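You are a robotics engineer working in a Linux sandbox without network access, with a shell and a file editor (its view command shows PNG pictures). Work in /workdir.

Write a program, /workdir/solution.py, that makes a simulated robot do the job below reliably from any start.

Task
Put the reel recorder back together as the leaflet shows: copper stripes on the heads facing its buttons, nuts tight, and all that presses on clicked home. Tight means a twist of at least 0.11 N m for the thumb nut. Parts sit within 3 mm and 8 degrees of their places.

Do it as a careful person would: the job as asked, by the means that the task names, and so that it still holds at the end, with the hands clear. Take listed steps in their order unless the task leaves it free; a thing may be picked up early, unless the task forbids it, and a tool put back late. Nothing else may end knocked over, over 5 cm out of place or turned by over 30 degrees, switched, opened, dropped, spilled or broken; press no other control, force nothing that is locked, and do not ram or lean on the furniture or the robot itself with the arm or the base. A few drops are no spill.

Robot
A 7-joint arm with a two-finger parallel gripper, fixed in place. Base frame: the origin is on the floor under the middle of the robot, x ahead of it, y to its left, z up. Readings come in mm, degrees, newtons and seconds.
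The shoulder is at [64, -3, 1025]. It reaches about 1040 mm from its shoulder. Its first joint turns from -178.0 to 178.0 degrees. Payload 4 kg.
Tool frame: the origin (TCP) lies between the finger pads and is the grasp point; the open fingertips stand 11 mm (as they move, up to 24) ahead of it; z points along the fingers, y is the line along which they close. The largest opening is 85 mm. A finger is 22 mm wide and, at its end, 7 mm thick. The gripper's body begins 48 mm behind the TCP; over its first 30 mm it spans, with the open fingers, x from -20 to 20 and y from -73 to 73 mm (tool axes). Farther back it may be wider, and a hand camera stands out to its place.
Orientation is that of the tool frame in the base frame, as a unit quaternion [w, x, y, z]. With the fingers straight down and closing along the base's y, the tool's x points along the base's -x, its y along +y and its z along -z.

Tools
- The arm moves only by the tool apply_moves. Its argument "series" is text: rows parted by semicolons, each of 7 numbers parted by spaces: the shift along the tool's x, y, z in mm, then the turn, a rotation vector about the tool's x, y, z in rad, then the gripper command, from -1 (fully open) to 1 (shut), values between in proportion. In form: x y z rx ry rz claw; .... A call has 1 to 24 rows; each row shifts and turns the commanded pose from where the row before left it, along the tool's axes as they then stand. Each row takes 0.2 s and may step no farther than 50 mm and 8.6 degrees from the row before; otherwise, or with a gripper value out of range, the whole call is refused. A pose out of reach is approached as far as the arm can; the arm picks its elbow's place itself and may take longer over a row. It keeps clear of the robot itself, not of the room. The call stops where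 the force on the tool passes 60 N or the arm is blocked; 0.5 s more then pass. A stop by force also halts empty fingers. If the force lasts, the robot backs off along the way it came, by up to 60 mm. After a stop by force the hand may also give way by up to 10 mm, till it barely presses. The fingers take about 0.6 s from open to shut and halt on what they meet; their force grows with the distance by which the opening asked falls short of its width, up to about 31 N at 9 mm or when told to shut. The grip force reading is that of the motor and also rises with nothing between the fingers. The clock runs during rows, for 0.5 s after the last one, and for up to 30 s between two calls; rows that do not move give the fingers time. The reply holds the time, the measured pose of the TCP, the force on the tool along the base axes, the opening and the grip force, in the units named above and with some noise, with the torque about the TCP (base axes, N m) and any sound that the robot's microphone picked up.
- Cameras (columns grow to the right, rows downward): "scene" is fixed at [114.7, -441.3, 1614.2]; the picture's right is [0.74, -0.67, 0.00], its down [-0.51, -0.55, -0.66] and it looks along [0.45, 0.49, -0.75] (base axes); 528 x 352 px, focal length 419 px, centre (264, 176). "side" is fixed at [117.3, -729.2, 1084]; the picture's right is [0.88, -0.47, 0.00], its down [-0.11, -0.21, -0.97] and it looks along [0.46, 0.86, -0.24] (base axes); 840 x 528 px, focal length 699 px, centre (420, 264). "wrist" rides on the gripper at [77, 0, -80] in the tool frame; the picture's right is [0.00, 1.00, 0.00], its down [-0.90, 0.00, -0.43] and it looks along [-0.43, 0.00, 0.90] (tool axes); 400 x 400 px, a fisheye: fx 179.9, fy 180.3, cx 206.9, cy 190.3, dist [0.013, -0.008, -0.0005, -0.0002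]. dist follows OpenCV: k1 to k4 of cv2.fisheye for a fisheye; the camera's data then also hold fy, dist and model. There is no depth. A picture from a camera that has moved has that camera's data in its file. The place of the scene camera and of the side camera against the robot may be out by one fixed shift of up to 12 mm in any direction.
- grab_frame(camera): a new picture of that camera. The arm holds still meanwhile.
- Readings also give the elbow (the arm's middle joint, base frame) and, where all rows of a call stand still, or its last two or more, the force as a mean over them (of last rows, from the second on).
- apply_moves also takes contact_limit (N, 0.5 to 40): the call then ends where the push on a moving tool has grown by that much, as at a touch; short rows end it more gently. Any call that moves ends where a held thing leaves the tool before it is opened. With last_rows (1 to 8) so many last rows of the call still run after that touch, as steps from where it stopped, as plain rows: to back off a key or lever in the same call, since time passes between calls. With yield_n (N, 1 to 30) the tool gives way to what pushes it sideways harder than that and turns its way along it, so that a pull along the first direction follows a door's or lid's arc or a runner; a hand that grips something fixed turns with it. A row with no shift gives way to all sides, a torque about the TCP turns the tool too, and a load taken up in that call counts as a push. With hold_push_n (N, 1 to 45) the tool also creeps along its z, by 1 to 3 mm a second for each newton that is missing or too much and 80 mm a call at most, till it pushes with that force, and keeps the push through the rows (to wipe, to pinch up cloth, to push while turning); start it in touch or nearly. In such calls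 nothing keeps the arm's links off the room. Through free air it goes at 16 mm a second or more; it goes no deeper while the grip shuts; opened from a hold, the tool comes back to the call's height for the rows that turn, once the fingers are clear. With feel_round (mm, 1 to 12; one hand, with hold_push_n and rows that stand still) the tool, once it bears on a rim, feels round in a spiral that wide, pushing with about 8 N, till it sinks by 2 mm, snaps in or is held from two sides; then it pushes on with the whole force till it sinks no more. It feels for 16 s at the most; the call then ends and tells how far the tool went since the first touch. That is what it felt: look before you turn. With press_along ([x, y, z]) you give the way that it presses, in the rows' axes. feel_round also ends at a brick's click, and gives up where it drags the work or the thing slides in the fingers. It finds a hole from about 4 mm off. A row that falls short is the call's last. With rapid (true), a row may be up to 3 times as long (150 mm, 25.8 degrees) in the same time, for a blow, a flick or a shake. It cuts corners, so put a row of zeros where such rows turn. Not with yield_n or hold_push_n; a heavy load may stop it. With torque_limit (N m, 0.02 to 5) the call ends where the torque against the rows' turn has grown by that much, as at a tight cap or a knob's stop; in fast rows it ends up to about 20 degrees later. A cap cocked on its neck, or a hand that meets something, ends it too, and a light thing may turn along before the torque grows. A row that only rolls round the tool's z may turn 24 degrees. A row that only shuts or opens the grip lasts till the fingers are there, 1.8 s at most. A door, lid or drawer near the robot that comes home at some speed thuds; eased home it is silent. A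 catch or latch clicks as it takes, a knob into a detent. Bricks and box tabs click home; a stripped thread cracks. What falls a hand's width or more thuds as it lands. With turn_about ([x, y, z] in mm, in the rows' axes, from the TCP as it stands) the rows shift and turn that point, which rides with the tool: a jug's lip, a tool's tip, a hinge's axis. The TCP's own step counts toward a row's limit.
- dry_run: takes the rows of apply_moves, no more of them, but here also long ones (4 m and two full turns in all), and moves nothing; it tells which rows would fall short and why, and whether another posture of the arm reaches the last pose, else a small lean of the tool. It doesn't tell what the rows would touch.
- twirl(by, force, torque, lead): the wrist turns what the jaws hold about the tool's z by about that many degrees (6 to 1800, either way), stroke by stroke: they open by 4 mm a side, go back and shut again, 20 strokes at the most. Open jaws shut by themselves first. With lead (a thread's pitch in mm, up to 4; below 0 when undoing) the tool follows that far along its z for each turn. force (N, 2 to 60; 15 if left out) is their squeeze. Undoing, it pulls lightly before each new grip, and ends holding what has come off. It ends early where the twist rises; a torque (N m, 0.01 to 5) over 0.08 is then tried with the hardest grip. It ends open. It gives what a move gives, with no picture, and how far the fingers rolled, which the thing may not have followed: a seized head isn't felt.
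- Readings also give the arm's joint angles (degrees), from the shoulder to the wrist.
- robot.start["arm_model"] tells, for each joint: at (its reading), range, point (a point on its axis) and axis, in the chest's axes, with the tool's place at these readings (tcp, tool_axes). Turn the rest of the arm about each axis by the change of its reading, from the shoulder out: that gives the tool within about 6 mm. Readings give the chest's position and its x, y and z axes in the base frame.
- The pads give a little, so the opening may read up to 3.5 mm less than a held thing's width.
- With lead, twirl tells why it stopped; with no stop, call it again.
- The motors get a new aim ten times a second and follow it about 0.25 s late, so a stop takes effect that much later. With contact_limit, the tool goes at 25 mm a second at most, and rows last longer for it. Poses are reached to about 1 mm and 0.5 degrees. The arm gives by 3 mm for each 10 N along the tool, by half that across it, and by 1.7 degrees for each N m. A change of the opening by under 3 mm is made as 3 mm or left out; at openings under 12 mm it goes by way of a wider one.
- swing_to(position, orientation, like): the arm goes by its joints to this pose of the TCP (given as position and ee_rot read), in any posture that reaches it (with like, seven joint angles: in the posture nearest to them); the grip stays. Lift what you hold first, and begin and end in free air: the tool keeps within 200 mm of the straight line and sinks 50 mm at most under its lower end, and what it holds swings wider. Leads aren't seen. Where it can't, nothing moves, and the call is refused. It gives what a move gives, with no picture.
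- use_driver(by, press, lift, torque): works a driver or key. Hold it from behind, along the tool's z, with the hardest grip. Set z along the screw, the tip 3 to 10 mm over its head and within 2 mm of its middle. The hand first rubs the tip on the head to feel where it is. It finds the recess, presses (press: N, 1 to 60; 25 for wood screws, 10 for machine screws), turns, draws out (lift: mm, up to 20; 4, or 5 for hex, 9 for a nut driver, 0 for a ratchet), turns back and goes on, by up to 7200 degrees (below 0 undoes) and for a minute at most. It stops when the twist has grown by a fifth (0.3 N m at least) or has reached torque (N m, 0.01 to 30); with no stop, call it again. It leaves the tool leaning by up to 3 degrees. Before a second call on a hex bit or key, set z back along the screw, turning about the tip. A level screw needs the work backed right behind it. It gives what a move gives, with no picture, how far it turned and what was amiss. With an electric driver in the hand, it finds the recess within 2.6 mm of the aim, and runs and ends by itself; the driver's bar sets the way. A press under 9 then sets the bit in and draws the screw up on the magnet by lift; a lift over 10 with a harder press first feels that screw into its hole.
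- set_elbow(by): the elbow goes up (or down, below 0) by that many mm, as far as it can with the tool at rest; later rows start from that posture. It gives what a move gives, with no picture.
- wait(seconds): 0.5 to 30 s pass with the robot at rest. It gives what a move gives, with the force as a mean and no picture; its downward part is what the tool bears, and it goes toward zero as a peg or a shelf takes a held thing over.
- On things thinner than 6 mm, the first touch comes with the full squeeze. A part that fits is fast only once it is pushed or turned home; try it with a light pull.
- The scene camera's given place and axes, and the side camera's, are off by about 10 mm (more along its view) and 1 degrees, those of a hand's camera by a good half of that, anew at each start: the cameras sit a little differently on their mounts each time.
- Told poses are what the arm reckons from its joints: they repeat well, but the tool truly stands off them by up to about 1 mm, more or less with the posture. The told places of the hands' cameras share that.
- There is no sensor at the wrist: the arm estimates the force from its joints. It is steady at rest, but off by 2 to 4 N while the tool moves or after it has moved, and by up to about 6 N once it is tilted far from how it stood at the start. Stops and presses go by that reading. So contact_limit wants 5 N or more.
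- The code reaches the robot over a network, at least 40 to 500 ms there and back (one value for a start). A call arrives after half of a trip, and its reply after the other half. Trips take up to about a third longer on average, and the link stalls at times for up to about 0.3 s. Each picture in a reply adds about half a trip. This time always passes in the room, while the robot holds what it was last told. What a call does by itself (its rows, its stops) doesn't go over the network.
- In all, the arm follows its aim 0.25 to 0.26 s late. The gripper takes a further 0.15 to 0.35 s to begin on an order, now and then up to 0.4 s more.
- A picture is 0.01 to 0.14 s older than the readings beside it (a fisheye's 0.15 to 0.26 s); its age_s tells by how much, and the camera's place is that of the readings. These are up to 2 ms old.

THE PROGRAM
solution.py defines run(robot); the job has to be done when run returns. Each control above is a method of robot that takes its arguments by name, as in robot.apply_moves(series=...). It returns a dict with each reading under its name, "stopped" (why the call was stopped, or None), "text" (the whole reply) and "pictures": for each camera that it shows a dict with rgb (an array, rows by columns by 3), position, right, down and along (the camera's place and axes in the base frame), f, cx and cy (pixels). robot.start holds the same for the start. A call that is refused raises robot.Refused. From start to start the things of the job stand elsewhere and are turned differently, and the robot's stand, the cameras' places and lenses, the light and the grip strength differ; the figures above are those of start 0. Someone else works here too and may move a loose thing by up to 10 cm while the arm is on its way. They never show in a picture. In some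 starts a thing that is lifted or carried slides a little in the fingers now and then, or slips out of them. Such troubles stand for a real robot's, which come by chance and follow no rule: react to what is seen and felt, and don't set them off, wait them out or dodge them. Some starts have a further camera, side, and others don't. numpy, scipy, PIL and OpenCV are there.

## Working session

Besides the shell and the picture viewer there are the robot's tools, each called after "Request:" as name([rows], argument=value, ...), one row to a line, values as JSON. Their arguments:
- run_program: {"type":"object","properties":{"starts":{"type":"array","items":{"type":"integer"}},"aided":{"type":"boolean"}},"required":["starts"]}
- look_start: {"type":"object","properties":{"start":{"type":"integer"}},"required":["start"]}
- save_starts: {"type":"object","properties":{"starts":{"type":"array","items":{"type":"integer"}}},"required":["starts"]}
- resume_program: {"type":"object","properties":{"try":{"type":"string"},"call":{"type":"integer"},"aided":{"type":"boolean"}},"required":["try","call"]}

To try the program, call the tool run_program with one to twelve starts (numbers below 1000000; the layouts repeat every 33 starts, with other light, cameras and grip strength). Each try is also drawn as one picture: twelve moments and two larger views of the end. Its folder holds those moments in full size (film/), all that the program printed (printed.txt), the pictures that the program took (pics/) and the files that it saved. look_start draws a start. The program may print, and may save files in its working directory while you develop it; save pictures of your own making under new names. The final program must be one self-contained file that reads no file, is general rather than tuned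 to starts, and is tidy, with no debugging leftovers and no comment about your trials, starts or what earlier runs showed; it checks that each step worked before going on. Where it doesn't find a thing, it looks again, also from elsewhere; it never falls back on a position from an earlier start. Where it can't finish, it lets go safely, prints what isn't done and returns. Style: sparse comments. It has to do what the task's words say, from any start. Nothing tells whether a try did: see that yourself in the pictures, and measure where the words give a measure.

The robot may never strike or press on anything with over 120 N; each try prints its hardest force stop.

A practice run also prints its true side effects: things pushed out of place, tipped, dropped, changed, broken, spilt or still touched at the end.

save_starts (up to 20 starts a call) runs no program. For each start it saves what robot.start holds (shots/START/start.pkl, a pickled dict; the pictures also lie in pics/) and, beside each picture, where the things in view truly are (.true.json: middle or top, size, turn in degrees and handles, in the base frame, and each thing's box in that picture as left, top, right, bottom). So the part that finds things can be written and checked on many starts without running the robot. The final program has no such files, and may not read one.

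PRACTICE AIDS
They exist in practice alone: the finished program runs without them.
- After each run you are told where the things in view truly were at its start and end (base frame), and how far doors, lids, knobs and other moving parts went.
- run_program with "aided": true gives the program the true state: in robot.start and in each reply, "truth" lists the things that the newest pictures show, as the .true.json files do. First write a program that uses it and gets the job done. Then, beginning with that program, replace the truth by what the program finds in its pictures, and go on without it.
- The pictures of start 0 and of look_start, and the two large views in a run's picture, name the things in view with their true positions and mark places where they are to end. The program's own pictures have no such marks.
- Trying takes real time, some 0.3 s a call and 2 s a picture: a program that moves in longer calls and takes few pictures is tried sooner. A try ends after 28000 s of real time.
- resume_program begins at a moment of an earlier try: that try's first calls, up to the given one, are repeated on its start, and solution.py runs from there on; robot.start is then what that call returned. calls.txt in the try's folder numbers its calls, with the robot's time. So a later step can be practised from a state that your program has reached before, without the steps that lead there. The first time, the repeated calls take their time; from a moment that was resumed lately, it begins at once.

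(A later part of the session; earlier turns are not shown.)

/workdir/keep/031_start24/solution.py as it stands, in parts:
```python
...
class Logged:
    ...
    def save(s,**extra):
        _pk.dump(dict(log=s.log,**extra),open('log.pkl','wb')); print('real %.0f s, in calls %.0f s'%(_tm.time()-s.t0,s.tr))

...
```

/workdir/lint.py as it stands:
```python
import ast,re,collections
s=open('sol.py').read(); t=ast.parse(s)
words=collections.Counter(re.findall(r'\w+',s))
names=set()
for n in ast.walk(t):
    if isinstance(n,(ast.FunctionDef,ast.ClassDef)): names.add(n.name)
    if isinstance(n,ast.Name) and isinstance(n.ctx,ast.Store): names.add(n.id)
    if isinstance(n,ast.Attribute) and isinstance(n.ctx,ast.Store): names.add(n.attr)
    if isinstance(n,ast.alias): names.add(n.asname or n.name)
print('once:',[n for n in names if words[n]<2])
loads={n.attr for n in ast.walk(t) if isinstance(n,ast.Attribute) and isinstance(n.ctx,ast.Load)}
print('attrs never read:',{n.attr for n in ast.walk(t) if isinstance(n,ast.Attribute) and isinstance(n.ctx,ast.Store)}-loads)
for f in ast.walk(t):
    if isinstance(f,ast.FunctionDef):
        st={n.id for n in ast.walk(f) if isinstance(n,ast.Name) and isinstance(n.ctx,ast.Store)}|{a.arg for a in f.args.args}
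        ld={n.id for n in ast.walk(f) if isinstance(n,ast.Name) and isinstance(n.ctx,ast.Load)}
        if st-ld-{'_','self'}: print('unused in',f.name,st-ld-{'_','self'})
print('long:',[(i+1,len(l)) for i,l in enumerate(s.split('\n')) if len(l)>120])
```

Request:
run_program(starts=[132,133,134,135,136,137,138,139,148,156,145,147])

```text
start 132: the program ran to its end; ended at 1926 s after 872 calls; force stops 0; side effects: none; picture: runs/037_start132/film.png
truly, at the start (base frame, mm): reel recorder deck middle [570.0, 150.0, 804.0], turned -90.0 degrees; reel table middle [613.0, 591.0, 754.0], turned -72.0 degrees; full tape reel middle [635.0, 405.0, 767.0], turned -90.0 degrees; guide roller middle [351.0, 495.0, 748.0], turned 88.0 degrees; reel table middle [728.0, -272.0, 752.0], turned 59.0 degrees; empty tape reel middle [635.0, -105.0, 767.0], turned -90.0 degrees; guide roller middle [484.0, -271.0, 755.0], turned 7.0 degrees; pinch roller middle [353.0, -21.0, 751.0], turned 109.0 degrees; reel keeper middle [532.0, 543.0, 759.0], turned -143.0 degrees; control knob middle [350.0, 594.0, 753.0], turned 0.0 degrees; reel keeper middle [392.0, -143.0, 759.0], turned -166.0 degrees; control knob middle [365.0, 237.0, 757.0], turned -92.0 degrees; thumb nut middle [436.0, 542.0, 755.0], turned 73.0 degrees; thumb nut middle [529.0, -319.0, 751.0], turned -166.0 degrees; thumb nut middle [416.0, 8.0, 755.0], turned 37.0 degrees; erase head middle [346.0, 399.0, 754.0], turned 166.0 degrees
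truly, at the end (base frame, mm): reel recorder deck middle [570.0, 150.0, 804.0], turned -90.0 degrees; reel table middle [615.0, 220.0, 829.0], turned -82.0 degrees; full tape reel middle [615.0, 220.0, 840.0], turned -87.0 degrees; guide roller middle [527.0, 265.0, 834.0], turned 83.0 degrees; reel table middle [615.0, 80.0, 829.0], turned 71.0 degrees; empty tape reel middle [616.0, 80.0, 840.0], turned -94.0 degrees; guide roller middle [527.0, 35.0, 834.0], turned 38.0 degrees; pinch roller middle [510.0, 91.0, 834.0], turned 160.0 degrees; reel keeper middle [615.0, 220.0, 857.0], turned -155.0 degrees; control knob middle [475.0, 223.0, 833.0], turned 53.0 degrees; reel keeper middle [615.0, 80.0, 857.0], turned -133.0 degrees; control knob middle [475.0, 268.0, 833.0], turned -105.0 degrees; thumb nut middle [510.0, 90.0, 847.0], turned 126.0 degrees; thumb nut middle [527.0, 35.0, 847.0], turned 72.0 degrees; thumb nut middle [527.0, 265.0, 847.0], turned 152.0 degrees; erase head middle [520.0, 183.0, 834.0], turned -89.0 degrees
The recorder is together.

start 133: the program ran to its end; ended at 1914 s after 897 calls; force stops 0; side effects: none; picture: runs/037_start133/film.png
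truly, at the start (base frame, mm): reel recorder deck middle [473.0, 150.0, 804.0], turned -90.0 degrees; reel table middle [524.0, 504.0, 754.0], turned -54.0 degrees; full tape reel middle [537.0, 406.0, 767.0], turned -90.0 degrees; guide roller middle [297.0, 530.0, 755.0], turned 178.0 degrees; reel table middle [545.0, -319.0, 751.0], turned 22.0 degrees; empty tape reel middle [539.0, -104.0, 767.0], turned -90.0 degrees; guide roller middle [310.0, -232.0, 755.0], turned 174.0 degrees; pinch roller middle [439.0, -77.0, 755.0], turned -48.0 degrees; reel keeper middle [449.0, 593.0, 759.0], turned 108.0 degrees; control knob middle [252.0, 492.0, 753.0], turned -84.0 degrees; reel keeper middle [362.0, -94.0, 759.0], turned 80.0 degrees; control knob middle [251.0, 580.0, 753.0], turned 8.0 degrees; thumb nut middle [400.0, 330.0, 755.0], turned 109.0 degrees; thumb nut middle [250.0, -117.0, 751.0], turned 86.0 degrees; thumb nut middle [468.0, -276.0, 755.0], turned 114.0 degrees; erase head middle [292.0, 150.0, 759.0], turned 117.0 degrees
truly, at the end (base frame, mm): reel recorder deck middle [473.0, 151.0, 804.0], turned -90.0 degrees; reel table middle [519.0, 221.0, 829.0], turned -88.0 degrees; full tape reel middle [519.0, 221.0, 840.0], turned -93.0 degrees; guide roller middle [430.0, 265.0, 834.0], turned 129.0 degrees; reel table middle [519.0, 81.0, 829.0], turned 93.0 degrees; empty tape reel middle [519.0, 81.0, 840.0], turned -86.0 degrees; guide roller middle [430.0, 35.0, 834.0], turned -144.0 degrees; pinch roller middle [413.0, 90.0, 834.0], turned -27.0 degrees; reel keeper middle [519.0, 81.0, 857.0], turned 70.0 degrees; control knob middle [378.0, 268.0, 833.0], turned -29.0 degrees; reel keeper middle [518.0, 221.0, 857.0], turned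 123.0 degrees; control knob middle [378.0, 223.0, 833.0], turned 45.0 degrees; thumb nut middle [430.0, 266.0, 847.0], turned 129.0 degrees; thumb nut middle [431.0, 36.0, 847.0], turned -30.0 degrees; thumb nut middle [414.0, 90.0, 847.0], turned -102.0 degrees; erase head middle [423.0, 184.0, 834.0], turned -89.0 degrees
erase head: the erase head is no longer where it lay; trying again
erase head: it slipped out of the fingers; trying again
erase head: the erase head lies otherwise than it seemed; trying again
The recorder is together.

start 134: the program ran to its end; ended at 1871 s after 809 calls; force stops 0; side effects: none; picture: runs/037_start134/film.png
truly, at the start (base frame, mm): reel recorder deck middle [672.0, 119.0, 804.0], turned -90.0 degrees; reel table middle [712.0, 554.0, 754.0], turned 135.0 degrees; full tape reel middle [738.0, 374.0, 767.0], turned -90.0 degrees; guide roller middle [550.0, 533.0, 755.0], turned 64.0 degrees; reel table middle [705.0, -314.0, 754.0], turned -107.0 degrees; empty tape reel middle [736.0, -136.0, 767.0], turned -90.0 degrees; guide roller middle [448.0, -102.0, 748.0], turned 83.0 degrees; pinch roller middle [451.0, -25.0, 751.0], turned -176.0 degrees; reel keeper middle [484.0, 500.0, 759.0], turned -52.0 degrees; control knob middle [564.0, 471.0, 757.0], turned -54.0 degrees; reel keeper middle [487.0, -245.0, 759.0], turned 58.0 degrees; control knob middle [529.0, 311.0, 757.0], turned -42.0 degrees; thumb nut middle [449.0, 419.0, 751.0], turned -90.0 degrees; thumb nut middle [574.0, -331.0, 755.0], turned 125.0 degrees; thumb nut middle [646.0, -116.0, 755.0], turned 6.0 degrees; erase head middle [607.0, 555.0, 759.0], turned 84.0 degrees
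truly, at the end (base frame, mm): reel recorder deck middle [673.0, 119.0, 804.0], turned -90.0 degrees; reel table middle [718.0, 189.0, 829.0], turned 100.0 degrees; full tape reel middle [718.0, 190.0, 840.0], turned -93.0 degrees; guide roller middle [630.0, 234.0, 834.0], turned 38.0 degrees; reel table middle [717.0, 49.0, 829.0], turned -91.0 degrees; empty tape reel middle [717.0, 49.0, 840.0], turned -86.0 degrees; guide roller middle [629.0, 4.0, 834.0], turned -68.0 degrees; pinch roller middle [612.0, 59.0, 834.0], turned -179.0 degrees; reel keeper middle [718.0, 189.0, 857.0], turned -87.0 degrees; control knob middle [578.0, 192.0, 833.0], turned -87.0 degrees; reel keeper middle [717.0, 49.0, 857.0], turned 83.0 degrees; control knob middle [578.0, 237.0, 833.0], turned -8.0 degrees; thumb nut middle [630.0, 234.0, 847.0], turned -80.0 degrees; thumb nut middle [612.0, 59.0, 847.0], turned -114.0 degrees; thumb nut middle [629.0, 4.0, 847.0], turned 159.0 degrees; erase head middle [623.0, 152.0, 834.0], turned -90.0 degrees
thumb nut: the grip on the thumb nut failed; trying again
thumb nut: the thumb nut is no longer where it lay; trying again
The recorder is together.

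start 135: the program ran to its end; ended at 1627 s after 713 calls; force stops 0; side effects: none; picture: runs/037_start135/film.png
truly, at the start (base frame, mm): reel recorder deck middle [478.0, 115.0, 804.0], turned -90.0 degrees; reel table middle [629.0, 546.0, 754.0], turned 156.0 degrees; full tape reel middle [543.0, 370.0, 767.0], turned -90.0 degrees; guide roller middle [283.0, 418.0, 755.0], turned 42.0 degrees; reel table middle [607.0, -201.0, 754.0], turned -147.0 degrees; empty tape reel middle [544.0, -140.0, 767.0], turned -90.0 degrees; guide roller middle [246.0, -20.0, 746.0], turned 123.0 degrees; pinch roller middle [370.0, -234.0, 755.0], turned -76.0 degrees; reel keeper middle [369.0, 547.0, 759.0], turned -30.0 degrees; control knob middle [293.0, 477.0, 757.0], turned 94.0 degrees; reel keeper middle [366.0, -193.0, 759.0], turned 153.0 degrees; control knob middle [391.0, 296.0, 757.0], turned -125.0 degrees; thumb nut middle [446.0, 344.0, 755.0], turned -95.0 degrees; thumb nut middle [473.0, -332.0, 755.0], turned -14.0 degrees; thumb nut middle [333.0, 124.0, 755.0], turned -47.0 degrees; erase head middle [436.0, 510.0, 759.0], turned -179.0 degrees
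truly, at the end (base frame, mm): reel recorder deck middle [478.0, 115.0, 804.0], turned -90.0 degrees; reel table middle [524.0, 185.0, 829.0], turned 144.0 degrees; full tape reel middle [523.0, 185.0, 840.0], turned -90.0 degrees; guide roller middle [435.0, 230.0, 834.0], turned 6.0 degrees; reel table middle [524.0, 45.0, 829.0], turned -134.0 degrees; empty tape reel middle [524.0, 45.0, 840.0], turned -90.0 degrees; guide roller middle [435.0, 0.0, 834.0], turned 160.0 degrees; pinch roller middle [418.0, 55.0, 834.0], turned -19.0 degrees; reel keeper middle [523.0, 185.0, 857.0], turned -79.0 degrees; control knob middle [383.0, 188.0, 833.0], turned 57.0 degrees; reel keeper middle [524.0, 45.0, 857.0], turned -175.0 degrees; control knob middle [383.0, 233.0, 833.0], turned 174.0 degrees; thumb nut middle [435.0, 230.0, 847.0], turned -19.0 degrees; thumb nut middle [418.0, 55.0, 847.0], turned 139.0 degrees; thumb nut middle [436.0, 0.0, 847.0], turned 37.0 degrees; erase head middle [428.0, 148.0, 834.0], turned -90.0 degrees
The recorder is together.

start 136: the program ran to its end; ended at 1624 s after 703 calls; force stops 0; side effects: none; picture: runs/037_start136/film.png
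truly, at the start (base frame, mm): reel recorder deck middle [570.0, 100.0, 804.0], turned -90.0 degrees; reel table middle [612.0, 573.0, 751.0], turned 38.0 degrees; full tape reel middle [635.0, 355.0, 767.0], turned -90.0 degrees; guide roller middle [389.0, 449.0, 755.0], turned -92.0 degrees; reel table middle [818.0, -249.0, 745.0], turned 69.0 degrees; empty tape reel middle [635.0, -155.0, 767.0], turned -90.0 degrees; guide roller middle [516.0, -127.0, 755.0], turned -62.0 degrees; pinch roller middle [383.0, -175.0, 755.0], turned -47.0 degrees; reel keeper middle [527.0, 440.0, 759.0], turned 144.0 degrees; control knob middle [411.0, 150.0, 757.0], turned -64.0 degrees; reel keeper middle [496.0, -323.0, 759.0], turned 111.0 degrees; control knob middle [535.0, 550.0, 757.0], turned 112.0 degrees; thumb nut middle [487.0, 348.0, 755.0], turned 36.0 degrees; thumb nut middle [377.0, -255.0, 755.0], turned -140.0 degrees; thumb nut middle [383.0, 41.0, 755.0], turned 118.0 degrees; erase head middle [521.0, 399.0, 759.0], turned -54.0 degrees
truly, at the end (base frame, mm): reel recorder deck middle [570.0, 100.0, 804.0], turned -90.0 degrees; reel table middle [616.0, 169.0, 829.0], turned -45.0 degrees; full tape reel middle [615.0, 170.0, 840.0], turned -94.0 degrees; guide roller middle [527.0, 215.0, 834.0], turned -128.0 degrees; reel table middle [616.0, 29.0, 829.0], turned 89.0 degrees; empty tape reel middle [616.0, 30.0, 840.0], turned -93.0 degrees; guide roller middle [527.0, -15.0, 834.0], turned -50.0 degrees; pinch roller middle [510.0, 40.0, 834.0], turned -22.0 degrees; reel keeper middle [615.0, 170.0, 857.0], turned 110.0 degrees; control knob middle [475.0, 218.0, 833.0], turned -45.0 degrees; reel keeper middle [615.0, 30.0, 857.0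], turned 153.0 degrees; control knob middle [475.0, 173.0, 833.0], turned 89.0 degrees; thumb nut middle [527.0, 215.0, 847.0], turned 118.0 degrees; thumb nut middle [510.0, 40.0, 847.0], turned -5.0 degrees; thumb nut middle [527.0, -15.0, 847.0], turned -152.0 degrees; erase head middle [520.0, 133.0, 834.0], turned -90.0 degrees
thumb nut: the thumb nut is no longer where it lay; trying again
The recorder is together.

start 137: the program ran to its end; ended at 1749 s after 811 calls; force stops 0; side effects: none; picture: runs/037_start137/film.png
truly, at the start (base frame, mm): reel recorder deck middle [420.0, 0.0, 804.0], turned -90.0 degrees; reel table middle [486.0, 303.0, 754.0], turned 98.0 degrees; full tape reel middle [485.0, 255.0, 767.0], turned -90.0 degrees; guide roller middle [197.0, 187.0, 746.0], turned -27.0 degrees; reel table middle [492.0, -457.0, 754.0], turned -58.0 degrees; empty tape reel middle [485.0, -255.0, 767.0], turned -90.0 degrees; guide roller middle [199.0, -141.0, 746.0], turned 161.0 degrees; pinch roller middle [383.0, -301.0, 755.0], turned -1.0 degrees; reel keeper middle [196.0, 365.0, 750.0], turned -138.0 degrees; control knob middle [331.0, 371.0, 757.0], turned -117.0 degrees; reel keeper middle [239.0, -168.0, 759.0], turned -36.0 degrees; control knob middle [200.0, 130.0, 753.0], turned 53.0 degrees; thumb nut middle [418.0, 475.0, 746.0], turned 131.0 degrees; thumb nut middle [220.0, -236.0, 755.0], turned 43.0 degrees; thumb nut middle [306.0, -410.0, 755.0], turned 147.0 degrees; erase head middle [291.0, 430.0, 759.0], turned -34.0 degrees
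truly, at the end (base frame, mm): reel recorder deck middle [420.0, 0.0, 804.0], turned -90.0 degrees; full tape reel middle [465.0, 70.0, 840.0], turned -88.0 degrees; guide roller middle [377.0, 115.0, 834.0], turned -8.0 degrees; reel table middle [465.0, -70.0, 829.0], turned -25.0 degrees; empty tape reel middle [465.0, -70.0, 840.0], turned -92.0 degrees; guide roller middle [377.0, -115.0, 834.0], turned -38.0 degrees; pinch roller middle [360.0, -60.0, 834.0], turned 23.0 degrees; reel keeper middle [465.0, -70.0, 857.0], turned -153.0 degrees; control knob middle [325.0, 73.0, 833.0], turned -153.0 degrees; reel keeper middle [465.0, 70.0, 857.0], turned 33.0 degrees; control knob middle [325.0, 118.0, 833.0], turned 48.0 degrees; thumb nut middle [377.0, 115.0, 847.0], turned 142.0 degrees; thumb nut middle [377.0, -115.0, 847.0], turned 174.0 degrees; thumb nut middle [360.0, -60.0, 847.0], turned -77.0 degrees; erase head middle [370.0, 33.0, 834.0], turned -90.0 degrees; play head middle [370.0, -3.0, 835.0], turned -90.0 degrees
pinch roller: the pinch roller is no longer where it lay; trying again
The recorder is together.

start 138: the program ran to its end; ended at 1821 s after 766 calls; force stops 0; side effects: none; picture: runs/037_start138/film.png
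truly, at the start (base frame, mm): reel recorder deck middle [424.0, 9.0, 804.0], turned -90.0 degrees; reel table middle [446.0, 474.0, 752.0], turned -91.0 degrees; full tape reel middle [491.0, 263.0, 767.0], turned -90.0 degrees; guide roller middle [272.0, 317.0, 755.0], turned -4.0 degrees; reel table middle [531.0, -467.0, 750.0], turned 166.0 degrees; empty tape reel middle [487.0, -247.0, 767.0], turned -90.0 degrees; guide roller middle [302.0, -343.0, 755.0], turned -78.0 degrees; pinch roller middle [234.0, 59.0, 755.0], turned -66.0 degrees; reel keeper middle [204.0, 362.0, 750.0], turned -82.0 degrees; control knob middle [371.0, 466.0, 757.0], turned -157.0 degrees; reel keeper middle [298.0, -389.0, 759.0], turned -93.0 degrees; control knob middle [236.0, 125.0, 757.0], turned 32.0 degrees; thumb nut middle [220.0, 214.0, 755.0], turned -1.0 degrees; thumb nut middle [242.0, -388.0, 755.0], turned 128.0 degrees; thumb nut middle [367.0, -473.0, 746.0], turned 175.0 degrees; erase head middle [414.0, 421.0, 759.0], turned -14.0 degrees
truly, at the end (base frame, mm): reel recorder deck middle [424.0, 9.0, 804.0], turned -90.0 degrees; reel table middle [469.0, 78.0, 829.0], turned -152.0 degrees; full tape reel middle [470.0, 78.0, 840.0], turned -91.0 degrees; guide roller middle [382.0, 124.0, 834.0], turned -53.0 degrees; reel table middle [469.0, -62.0, 829.0], turned -137.0 degrees; empty tape reel middle [469.0, -61.0, 840.0], turned -90.0 degrees; guide roller middle [380.0, -106.0, 834.0], turned -39.0 degrees; pinch roller middle [364.0, -51.0, 834.0], turned -141.0 degrees; reel keeper middle [470.0, 78.0, 857.0], turned 112.0 degrees; control knob middle [330.0, 82.0, 833.0], turned 160.0 degrees; reel keeper middle [469.0, -62.0, 857.0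], turned -53.0 degrees; control knob middle [330.0, 127.0, 833.0], turned 36.0 degrees; thumb nut middle [382.0, 124.0, 847.0], turned 53.0 degrees; thumb nut middle [381.0, -106.0, 847.0], turned -85.0 degrees; thumb nut middle [364.0, -51.0, 847.0], turned -33.0 degrees; erase head middle [375.0, 42.0, 834.0], turned -90.0 degrees
reel table: the grip on the reel table failed; trying again
The recorder is together.

start 139: the program ran to its end; ended at 1746 s after 837 calls; force stops 0; side effects: none; picture: runs/037_start139/film.png
truly, at the start (base frame, mm): reel recorder deck middle [420.0, 100.0, 804.0], turned -90.0 degrees; reel table middle [537.0, 535.0, 754.0], turned -139.0 degrees; full tape reel middle [485.0, 355.0, 767.0], turned -90.0 degrees; guide roller middle [276.0, 174.0, 755.0], turned 157.0 degrees; reel table middle [468.0, -109.0, 754.0], turned 90.0 degrees; empty tape reel middle [485.0, -155.0, 767.0], turned -90.0 degrees; guide roller middle [390.0, -350.0, 755.0], turned -149.0 degrees; pinch roller middle [270.0, -90.0, 755.0], turned 84.0 degrees; reel keeper middle [418.0, 574.0, 750.0], turned 47.0 degrees; control knob middle [235.0, 400.0, 757.0], turned 87.0 degrees; reel keeper middle [391.0, -311.0, 759.0], turned -15.0 degrees; control knob middle [199.0, 353.0, 753.0], turned -171.0 degrees; thumb nut middle [247.0, 545.0, 755.0], turned 55.0 degrees; thumb nut middle [271.0, -321.0, 755.0], turned 55.0 degrees; thumb nut middle [223.0, -144.0, 755.0], turned -98.0 degrees; erase head middle [227.0, 153.0, 759.0], turned 59.0 degrees
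truly, at the end (base frame, mm): reel recorder deck middle [420.0, 100.0, 804.0], turned -90.0 degrees; reel table middle [465.0, 30.0, 829.0], turned 179.0 degrees; full tape reel middle [466.0, 170.0, 840.0], turned -92.0 degrees; guide roller middle [377.0, 215.0, 834.0], turned -173.0 degrees; reel table middle [465.0, 170.0, 829.0], turned 177.0 degrees; empty tape reel middle [465.0, 30.0, 840.0], turned -88.0 degrees; guide roller middle [377.0, -15.0, 834.0], turned -97.0 degrees; pinch roller middle [360.0, 40.0, 834.0], turned 69.0 degrees; reel keeper middle [465.0, 170.0, 857.0], turned 10.0 degrees; control knob middle [325.0, 173.0, 833.0], turned 54.0 degrees; reel keeper middle [465.0, 30.0, 857.0], turned 35.0 degrees; control knob middle [325.0, 218.0, 833.0], turned -118.0 degrees; thumb nut middle [377.0, 215.0, 847.0], turned 107.0 degrees; thumb nut middle [360.0, 40.0, 847.0], turned -156.0 degrees; thumb nut middle [377.0, -15.0, 847.0], turned 36.0 degrees; erase head middle [370.0, 133.0, 834.0], turned -89.0 degrees
The recorder is together.

start 148: the program ran to its end; ended at 1864 s after 748 calls; force stops 0; side effects: none; picture: runs/037_start148/film.png
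truly, at the start (base frame, mm): reel recorder deck middle [478.0, 98.0, 804.0], turned 92.0 degrees; reel table middle [673.0, 502.0, 753.0], turned -142.0 degrees; full tape reel middle [585.0, 355.0, 767.0], turned -90.0 degrees; guide roller middle [493.0, 330.0, 755.0], turned 151.0 degrees; reel table middle [669.0, -293.0, 754.0], turned 85.0 degrees; empty tape reel middle [585.0, -155.0, 767.0], turned -90.0 degrees; guide roller middle [439.0, -208.0, 755.0], turned -41.0 degrees; pinch roller middle [361.0, -244.0, 755.0], turned -29.0 degrees; reel keeper middle [298.0, 384.0, 750.0], turned -87.0 degrees; control knob middle [317.0, 343.0, 757.0], turned 3.0 degrees; reel keeper middle [521.0, -320.0, 759.0], turned -29.0 degrees; control knob middle [439.0, 555.0, 757.0], turned -113.0 degrees; thumb nut middle [422.0, 507.0, 755.0], turned 54.0 degrees; thumb nut middle [322.0, -137.0, 755.0], turned -174.0 degrees; thumb nut middle [366.0, -196.0, 755.0], turned 156.0 degrees; erase head middle [424.0, 367.0, 759.0], turned 31.0 degrees
truly, at the end (base frame, mm): reel recorder deck middle [478.0, 98.0, 804.0], turned 92.0 degrees; reel table middle [431.0, 166.0, 829.0], turned -136.0 degrees; full tape reel middle [436.0, 26.0, 840.0], turned -87.0 degrees; reel table middle [436.0, 27.0, 829.0], turned 119.0 degrees; empty tape reel middle [431.0, 166.0, 840.0], turned -87.0 degrees; guide roller middle [526.0, -16.0, 834.0], turned -19.0 degrees; pinch roller middle [536.0, 159.0, 834.0], turned 21.0 degrees; reel keeper middle [431.0, 166.0, 857.0], turned -6.0 degrees; control knob middle [577.0, -17.0, 833.0], turned -42.0 degrees; reel keeper middle [436.0, 26.0, 857.0], turned 1.0 degrees; control knob middle [576.0, 28.0, 833.0], turned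 -159.0 degrees; thumb nut middle [517.0, 214.0, 847.0], turned 126.0 degrees; thumb nut middle [525.0, -16.0, 847.0], turned -58.0 degrees; thumb nut middle [536.0, 160.0, 847.0], turned -47.0 degrees; play head middle [528.0, 103.0, 834.0], turned 92.0 degrees; head cover middle [529.0, 85.0, 838.0], turned -88.0 degrees
erase head: it slipped out of the fingers; trying again
The recorder is together.

start 156: the program ran to its end; ended at 1733 s after 742 calls; force stops 0; side effects: none; picture: runs/037_start156/film.png
truly, at the start (base frame, mm): reel recorder deck middle [400.0, -269.0, 804.0], turned -136.0 degrees; reel table middle [790.0, 8.0, 751.0], turned 43.0 degrees; full tape reel middle [628.0, -137.0, 767.0], turned -136.0 degrees; guide roller middle [475.0, 59.0, 755.0], turned 93.0 degrees; reel table middle [148.0, -685.0, 751.0], turned -15.0 degrees; empty tape reel middle [263.0, -494.0, 767.0], turned -136.0 degrees; guide roller middle [25.0, -532.0, 755.0], turned 155.0 degrees; pinch roller middle [228.0, -172.0, 755.0], turned -120.0 degrees; control knob middle [369.0, -24.0, 757.0], turned -6.0 degrees; reel keeper middle [198.0, -344.0, 759.0], turned -48.0 degrees; control knob middle [506.0, 92.0, 757.0], turned 110.0 degrees; thumb nut middle [630.0, 187.0, 746.0], turned 34.0 degrees; thumb nut middle [179.0, -263.0, 755.0], turned -88.0 degrees; thumb nut middle [-3.0, -511.0, 755.0], turned 42.0 degrees; erase head middle [470.0, -20.0, 759.0], turned 45.0 degrees; play head middle [640.0, 0.0, 759.0], turned -44.0 degrees
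truly, at the end (base frame, mm): reel recorder deck middle [401.0, -269.0, 804.0], turned -136.0 degrees; reel table middle [482.0, -253.0, 829.0], turned -26.0 degrees; full tape reel middle [482.0, -253.0, 840.0], turned -131.0 degrees; guide roller middle [453.0, -159.0, 834.0], turned 48.0 degrees; reel table middle [382.0, -351.0, 829.0], turned 52.0 degrees; empty tape reel middle [382.0, -351.0, 840.0], turned -139.0 degrees; guide roller middle [289.0, -319.0, 834.0], turned 166.0 degrees; pinch roller middle [316.0, -268.0, 834.0], turned -115.0 degrees; reel keeper middle [482.0, -253.0, 857.0], turned -156.0 degrees; control knob middle [419.0, -119.0, 833.0], turned -14.0 degrees; reel keeper middle [382.0, -351.0, 857.0], turned 23.0 degrees; control knob middle [386.0, -150.0, 833.0], turned 72.0 degrees; thumb nut middle [316.0, -268.0, 847.0], turned 60.0 degrees; thumb nut middle [453.0, -158.0, 847.0], turned 46.0 degrees; thumb nut middle [288.0, -319.0, 847.0], turned -177.0 degrees; erase head middle [389.0, -211.0, 834.0], turned -136.0 degrees
The recorder is together.

start 145: the program ran to its end; ended at 1636 s after 718 calls; force stops 0; side effects: none; picture: runs/037_start145/film.png
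truly, at the start (base frame, mm): reel recorder deck middle [420.0, 0.0, 804.0], turned -90.0 degrees; reel table middle [472.0, 368.0, 754.0], turned 83.0 degrees; full tape reel middle [485.0, 255.0, 767.0], turned -90.0 degrees; guide roller middle [194.0, 203.0, 748.0], turned 96.0 degrees; reel table middle [537.0, -423.0, 754.0], turned 45.0 degrees; empty tape reel middle [485.0, -255.0, 767.0], turned -90.0 degrees; guide roller middle [266.0, -403.0, 755.0], turned -93.0 degrees; pinch roller middle [200.0, -215.0, 751.0], turned -165.0 degrees; reel keeper middle [400.0, 357.0, 759.0], turned -169.0 degrees; control knob middle [292.0, 413.0, 757.0], turned 106.0 degrees; reel keeper middle [305.0, -425.0, 759.0], turned -65.0 degrees; control knob middle [215.0, 286.0, 757.0], turned 65.0 degrees; thumb nut middle [222.0, 432.0, 755.0], turned -83.0 degrees; thumb nut middle [276.0, -326.0, 755.0], turned -95.0 degrees; thumb nut middle [396.0, -294.0, 755.0], turned 87.0 degrees; erase head middle [357.0, 180.0, 759.0], turned 130.0 degrees
truly, at the end (base frame, mm): reel recorder deck middle [420.0, 0.0, 804.0], turned -90.0 degrees; reel table middle [465.0, 70.0, 829.0], turned 51.0 degrees; full tape reel middle [466.0, 70.0, 840.0], turned -90.0 degrees; guide roller middle [377.0, 115.0, 834.0], turned 143.0 degrees; reel table middle [465.0, -70.0, 829.0], turned 70.0 degrees; empty tape reel middle [465.0, -70.0, 840.0], turned -88.0 degrees; guide roller middle [377.0, -115.0, 834.0], turned -36.0 degrees; pinch roller middle [360.0, -60.0, 834.0], turned 166.0 degrees; reel keeper middle [465.0, 70.0, 857.0], turned 165.0 degrees; control knob middle [325.0, 73.0, 833.0], turned 62.0 degrees; reel keeper middle [465.0, -70.0, 857.0], turned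 -20.0 degrees; control knob middle [325.0, 118.0, 833.0], turned 41.0 degrees; thumb nut middle [377.0, 115.0, 847.0], turned -41.0 degrees; thumb nut middle [360.0, -60.0, 847.0], turned 48.0 degrees; thumb nut middle [377.0, -115.0, 847.0], turned -177.0 degrees; head cover middle [370.0, 15.0, 838.0], turned -89.0 degrees
reel table: the reel table is no longer where it lay; trying again
The recorder is together.

start 147: the program ran to its end; ended at 1573 s after 708 calls; force stops 0; side effects: none; picture: runs/037_start147/film.png
truly, at the start (base frame, mm): reel recorder deck middle [450.0, 159.0, 804.0], turned 177.0 degrees; reel table middle [617.0, 554.0, 754.0], turned 3.0 degrees; full tape reel middle [585.0, 382.0, 767.0], turned -91.0 degrees; guide roller middle [366.0, 414.0, 755.0], turned 92.0 degrees; reel table middle [650.0, -330.0, 754.0], turned 65.0 degrees; empty tape reel middle [580.0, -128.0, 767.0], turned -91.0 degrees; guide roller middle [332.0, -2.0, 755.0], turned -84.0 degrees; pinch roller middle [462.0, -114.0, 755.0], turned -15.0 degrees; reel keeper middle [427.0, 458.0, 759.0], turned -98.0 degrees; control knob middle [495.0, 574.0, 757.0], turned 103.0 degrees; reel keeper middle [360.0, -54.0, 759.0], turned -91.0 degrees; control knob middle [324.0, 480.0, 757.0], turned -59.0 degrees; thumb nut middle [359.0, 571.0, 755.0], turned -34.0 degrees; thumb nut middle [333.0, -108.0, 755.0], turned -81.0 degrees; thumb nut middle [410.0, -264.0, 755.0], turned 0.0 degrees; erase head middle [317.0, 369.0, 759.0], turned 84.0 degrees
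truly, at the end (base frame, mm): reel recorder deck middle [450.0, 159.0, 804.0], turned 177.0 degrees; reel table middle [518.0, 110.0, 829.0], turned -22.0 degrees; full tape reel middle [517.0, 110.0, 840.0], turned -2.0 degrees; reel table middle [378.0, 118.0, 829.0], turned 120.0 degrees; empty tape reel middle [378.0, 118.0, 840.0], turned -1.0 degrees; guide roller middle [338.0, 208.0, 834.0], turned -103.0 degrees; pinch roller middle [394.0, 222.0, 834.0], turned 63.0 degrees; reel keeper middle [377.0, 118.0, 857.0], turned -119.0 degrees; control knob middle [573.0, 247.0, 833.0], turned 98.0 degrees; reel keeper middle [517.0, 110.0, 857.0], turned -66.0 degrees; control knob middle [528.0, 250.0, 833.0], turned -93.0 degrees; thumb nut middle [337.0, 208.0, 847.0], turned 38.0 degrees; thumb nut middle [567.0, 195.0, 847.0], turned 66.0 degrees; thumb nut middle [393.0, 222.0, 847.0], turned 154.0 degrees; erase head middle [486.0, 207.0, 834.0], turned 178.0 degrees; play head middle [450.0, 209.0, 834.0], turned 177.0 degrees
guide roller: the guide roller lies otherwise than it seemed; trying again
The recorder is together.
```

```bash
cd /workdir && md5sum solution.py sol_v3.py runs/037_start132/solution.py && python3 lint.py; cat runs/03[237]_start*/printed.txt | sed -E 's/^[a-z ]+: //; s/(erase|play) head|head cover|(guide|pinch) roller|thumb nut|reel table|(full|empty) reel|reel keeper|(red|green) cap|knob/X/g' | sort | uniq -c; grep -c slipped runs/03[237]_start*/printed.txt | grep -v ':0'; python3 -c "
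from PIL import Image, ImageDraw
import glob
ds=sorted(glob.glob('runs/037*'))
M=Image.new('RGB',(4*400,3*400))
M2=Image.new('RGB',(4*400,3*400))
for i,d in enumerate(ds):
    im=Image.open(d+'/film.png').crop((760,600,1160,1000))
    ImageDraw.Draw(im).text((4,4),d[-8:],fill='white')
    M.paste(im,(i%4*400,i//4*400))
    ps=sorted(glob.glob(d+'/pics/*_wrist.png'),key=lambda p:int(p.split('/')[-1].split('_')[0]))
    if ps:
        im=Image.open(ps[-1]).convert('RGB')
        ImageDraw.Draw(im).text((4,4),d[-8:],fill='white')
        M2.paste(im,(i%4*400,i//4*400))
M.save('v/end037.png'); M2.save('v/last037.png')
"
```

```text
76912c26ed13e2a518e556f08c13b8c5  solution.py
76912c26ed13e2a518e556f08c13b8c5  sol_v3.py
76912c26ed13e2a518e556f08c13b8c5  runs/037_start132/solution.py
once: ['__matmul__', '__post_init__']
attrs never read: set()
long: []
     36 The recorder is together.
      1 a X was taken for a X; trying again
      1 it did not go home; trying again
      2 it has shifted in the fingers; trying again
      1 it may have lain under the X; trying again
     11 it slipped out of the fingers; trying again
     16 the X is no longer where it lay; trying again
      5 the X lies otherwise than it seemed; trying again
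      1 the arm fell short; trying again
      6 the grip on the X failed; trying again
runs/032_start109/printed.txt:1
runs/032_start114/printed.txt:1
runs/032_start116/printed.txt:1
runs/033_start121/printed.txt:3
runs/033_start122/printed.txt:1
runs/033_start125/printed.txt:2
runs/037_start133/printed.txt:1
runs/037_start148/printed.txt:1
```

View /workdir/v/last037.png

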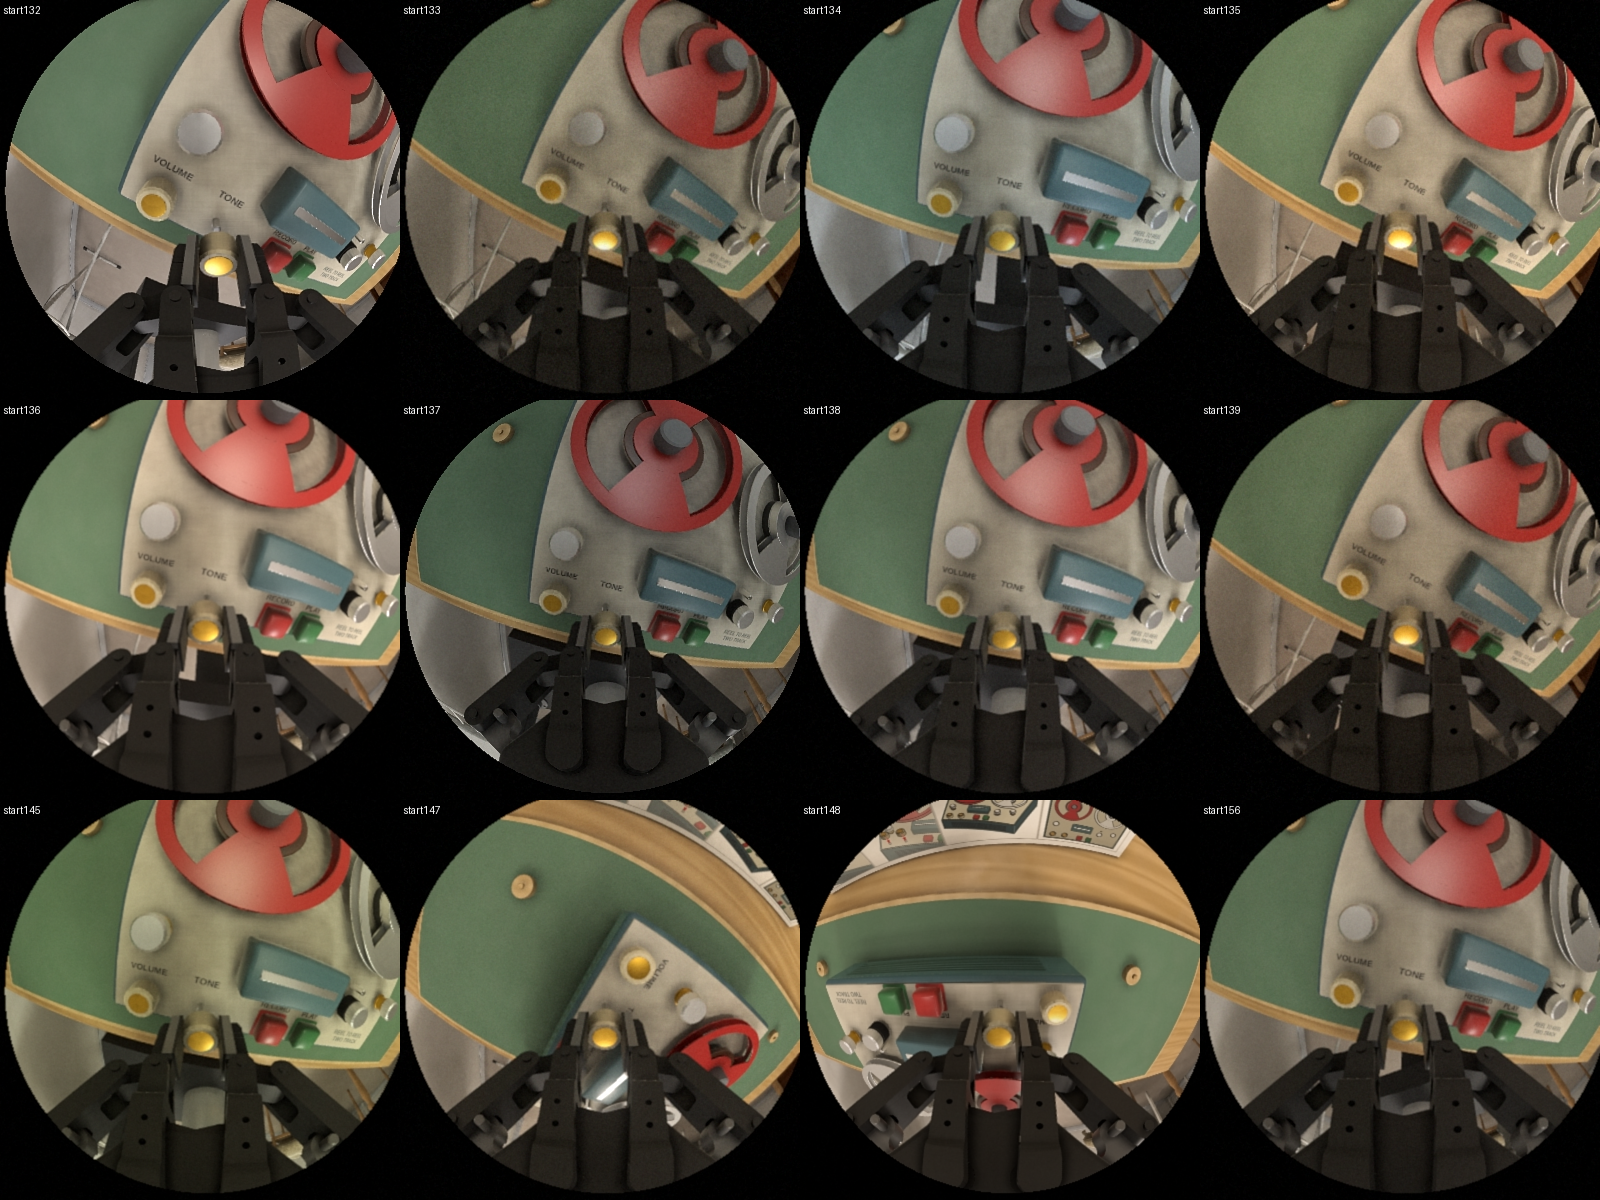

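View /workdir/v/end037.png

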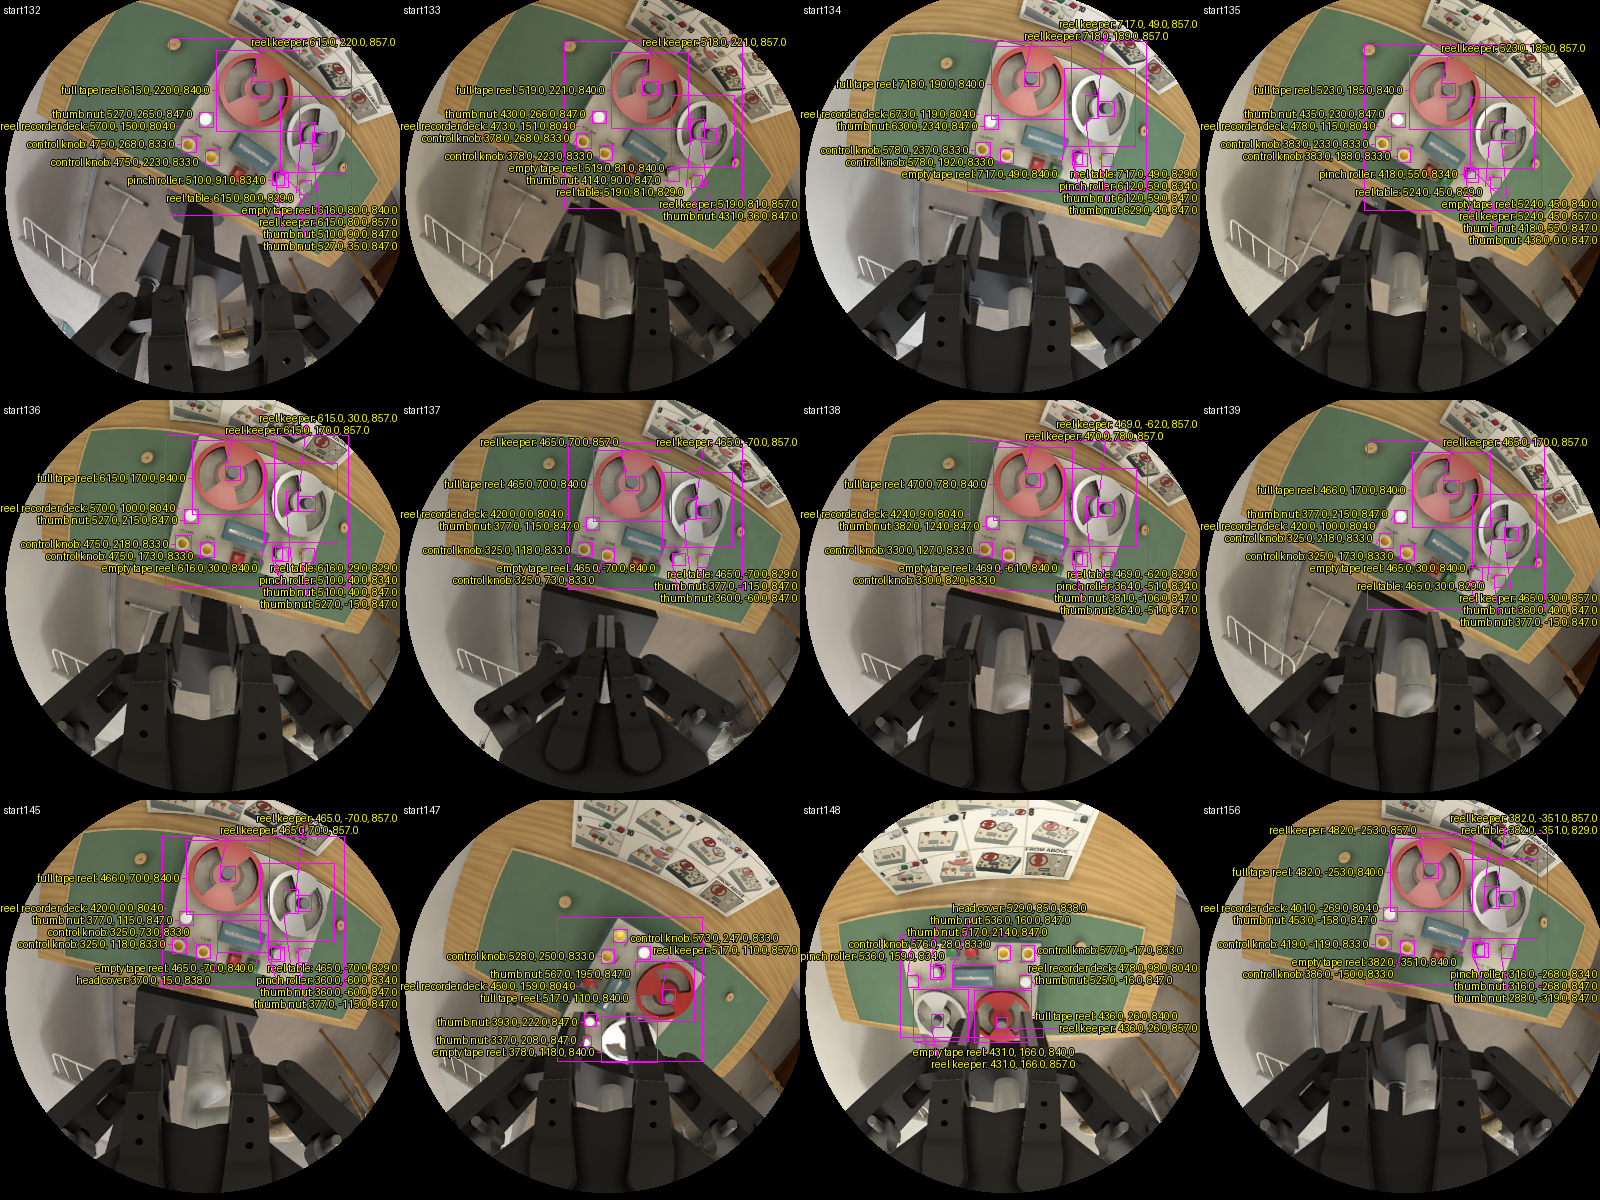

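```bash
cd /workdir && python3 -c "
from PIL import Image
import glob
ps=sorted(glob.glob('runs/037_start147/pics/*_wrist.png'))[-9:-3]
M=Image.new('RGB',(1600,800))
for i,p in enumerate(ps): M.paste(Image.open(p),(i%4*400,i//4*400))
M.paste(Image.open(sorted(glob.glob('runs/037_start147/film/*.png'))[-1]),(800,400))
M.save('v/l147.png')
"
```

```text
(no output)
```

View /workdir/v/l147.png

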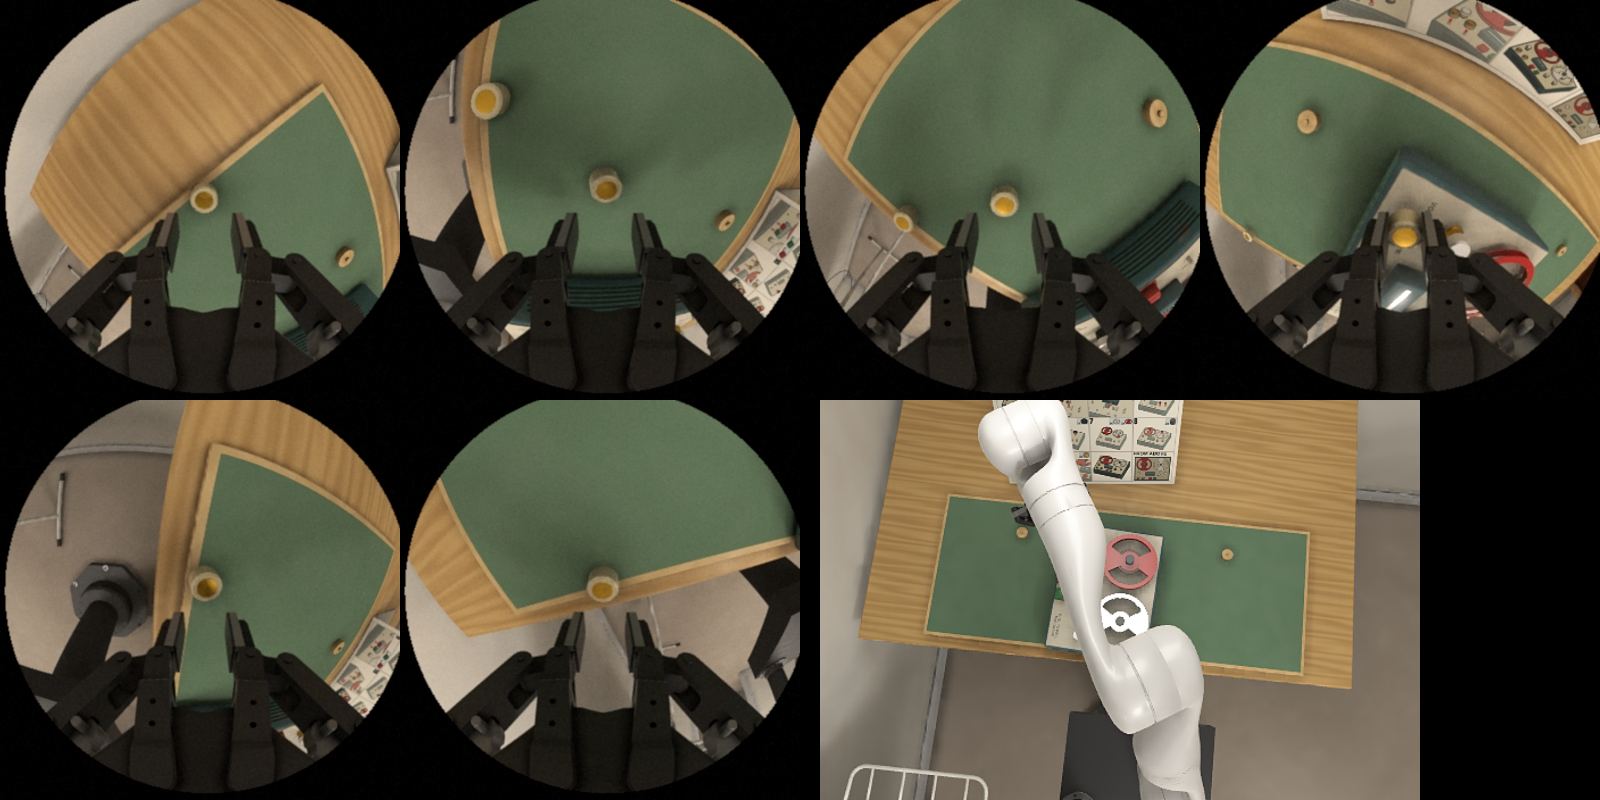

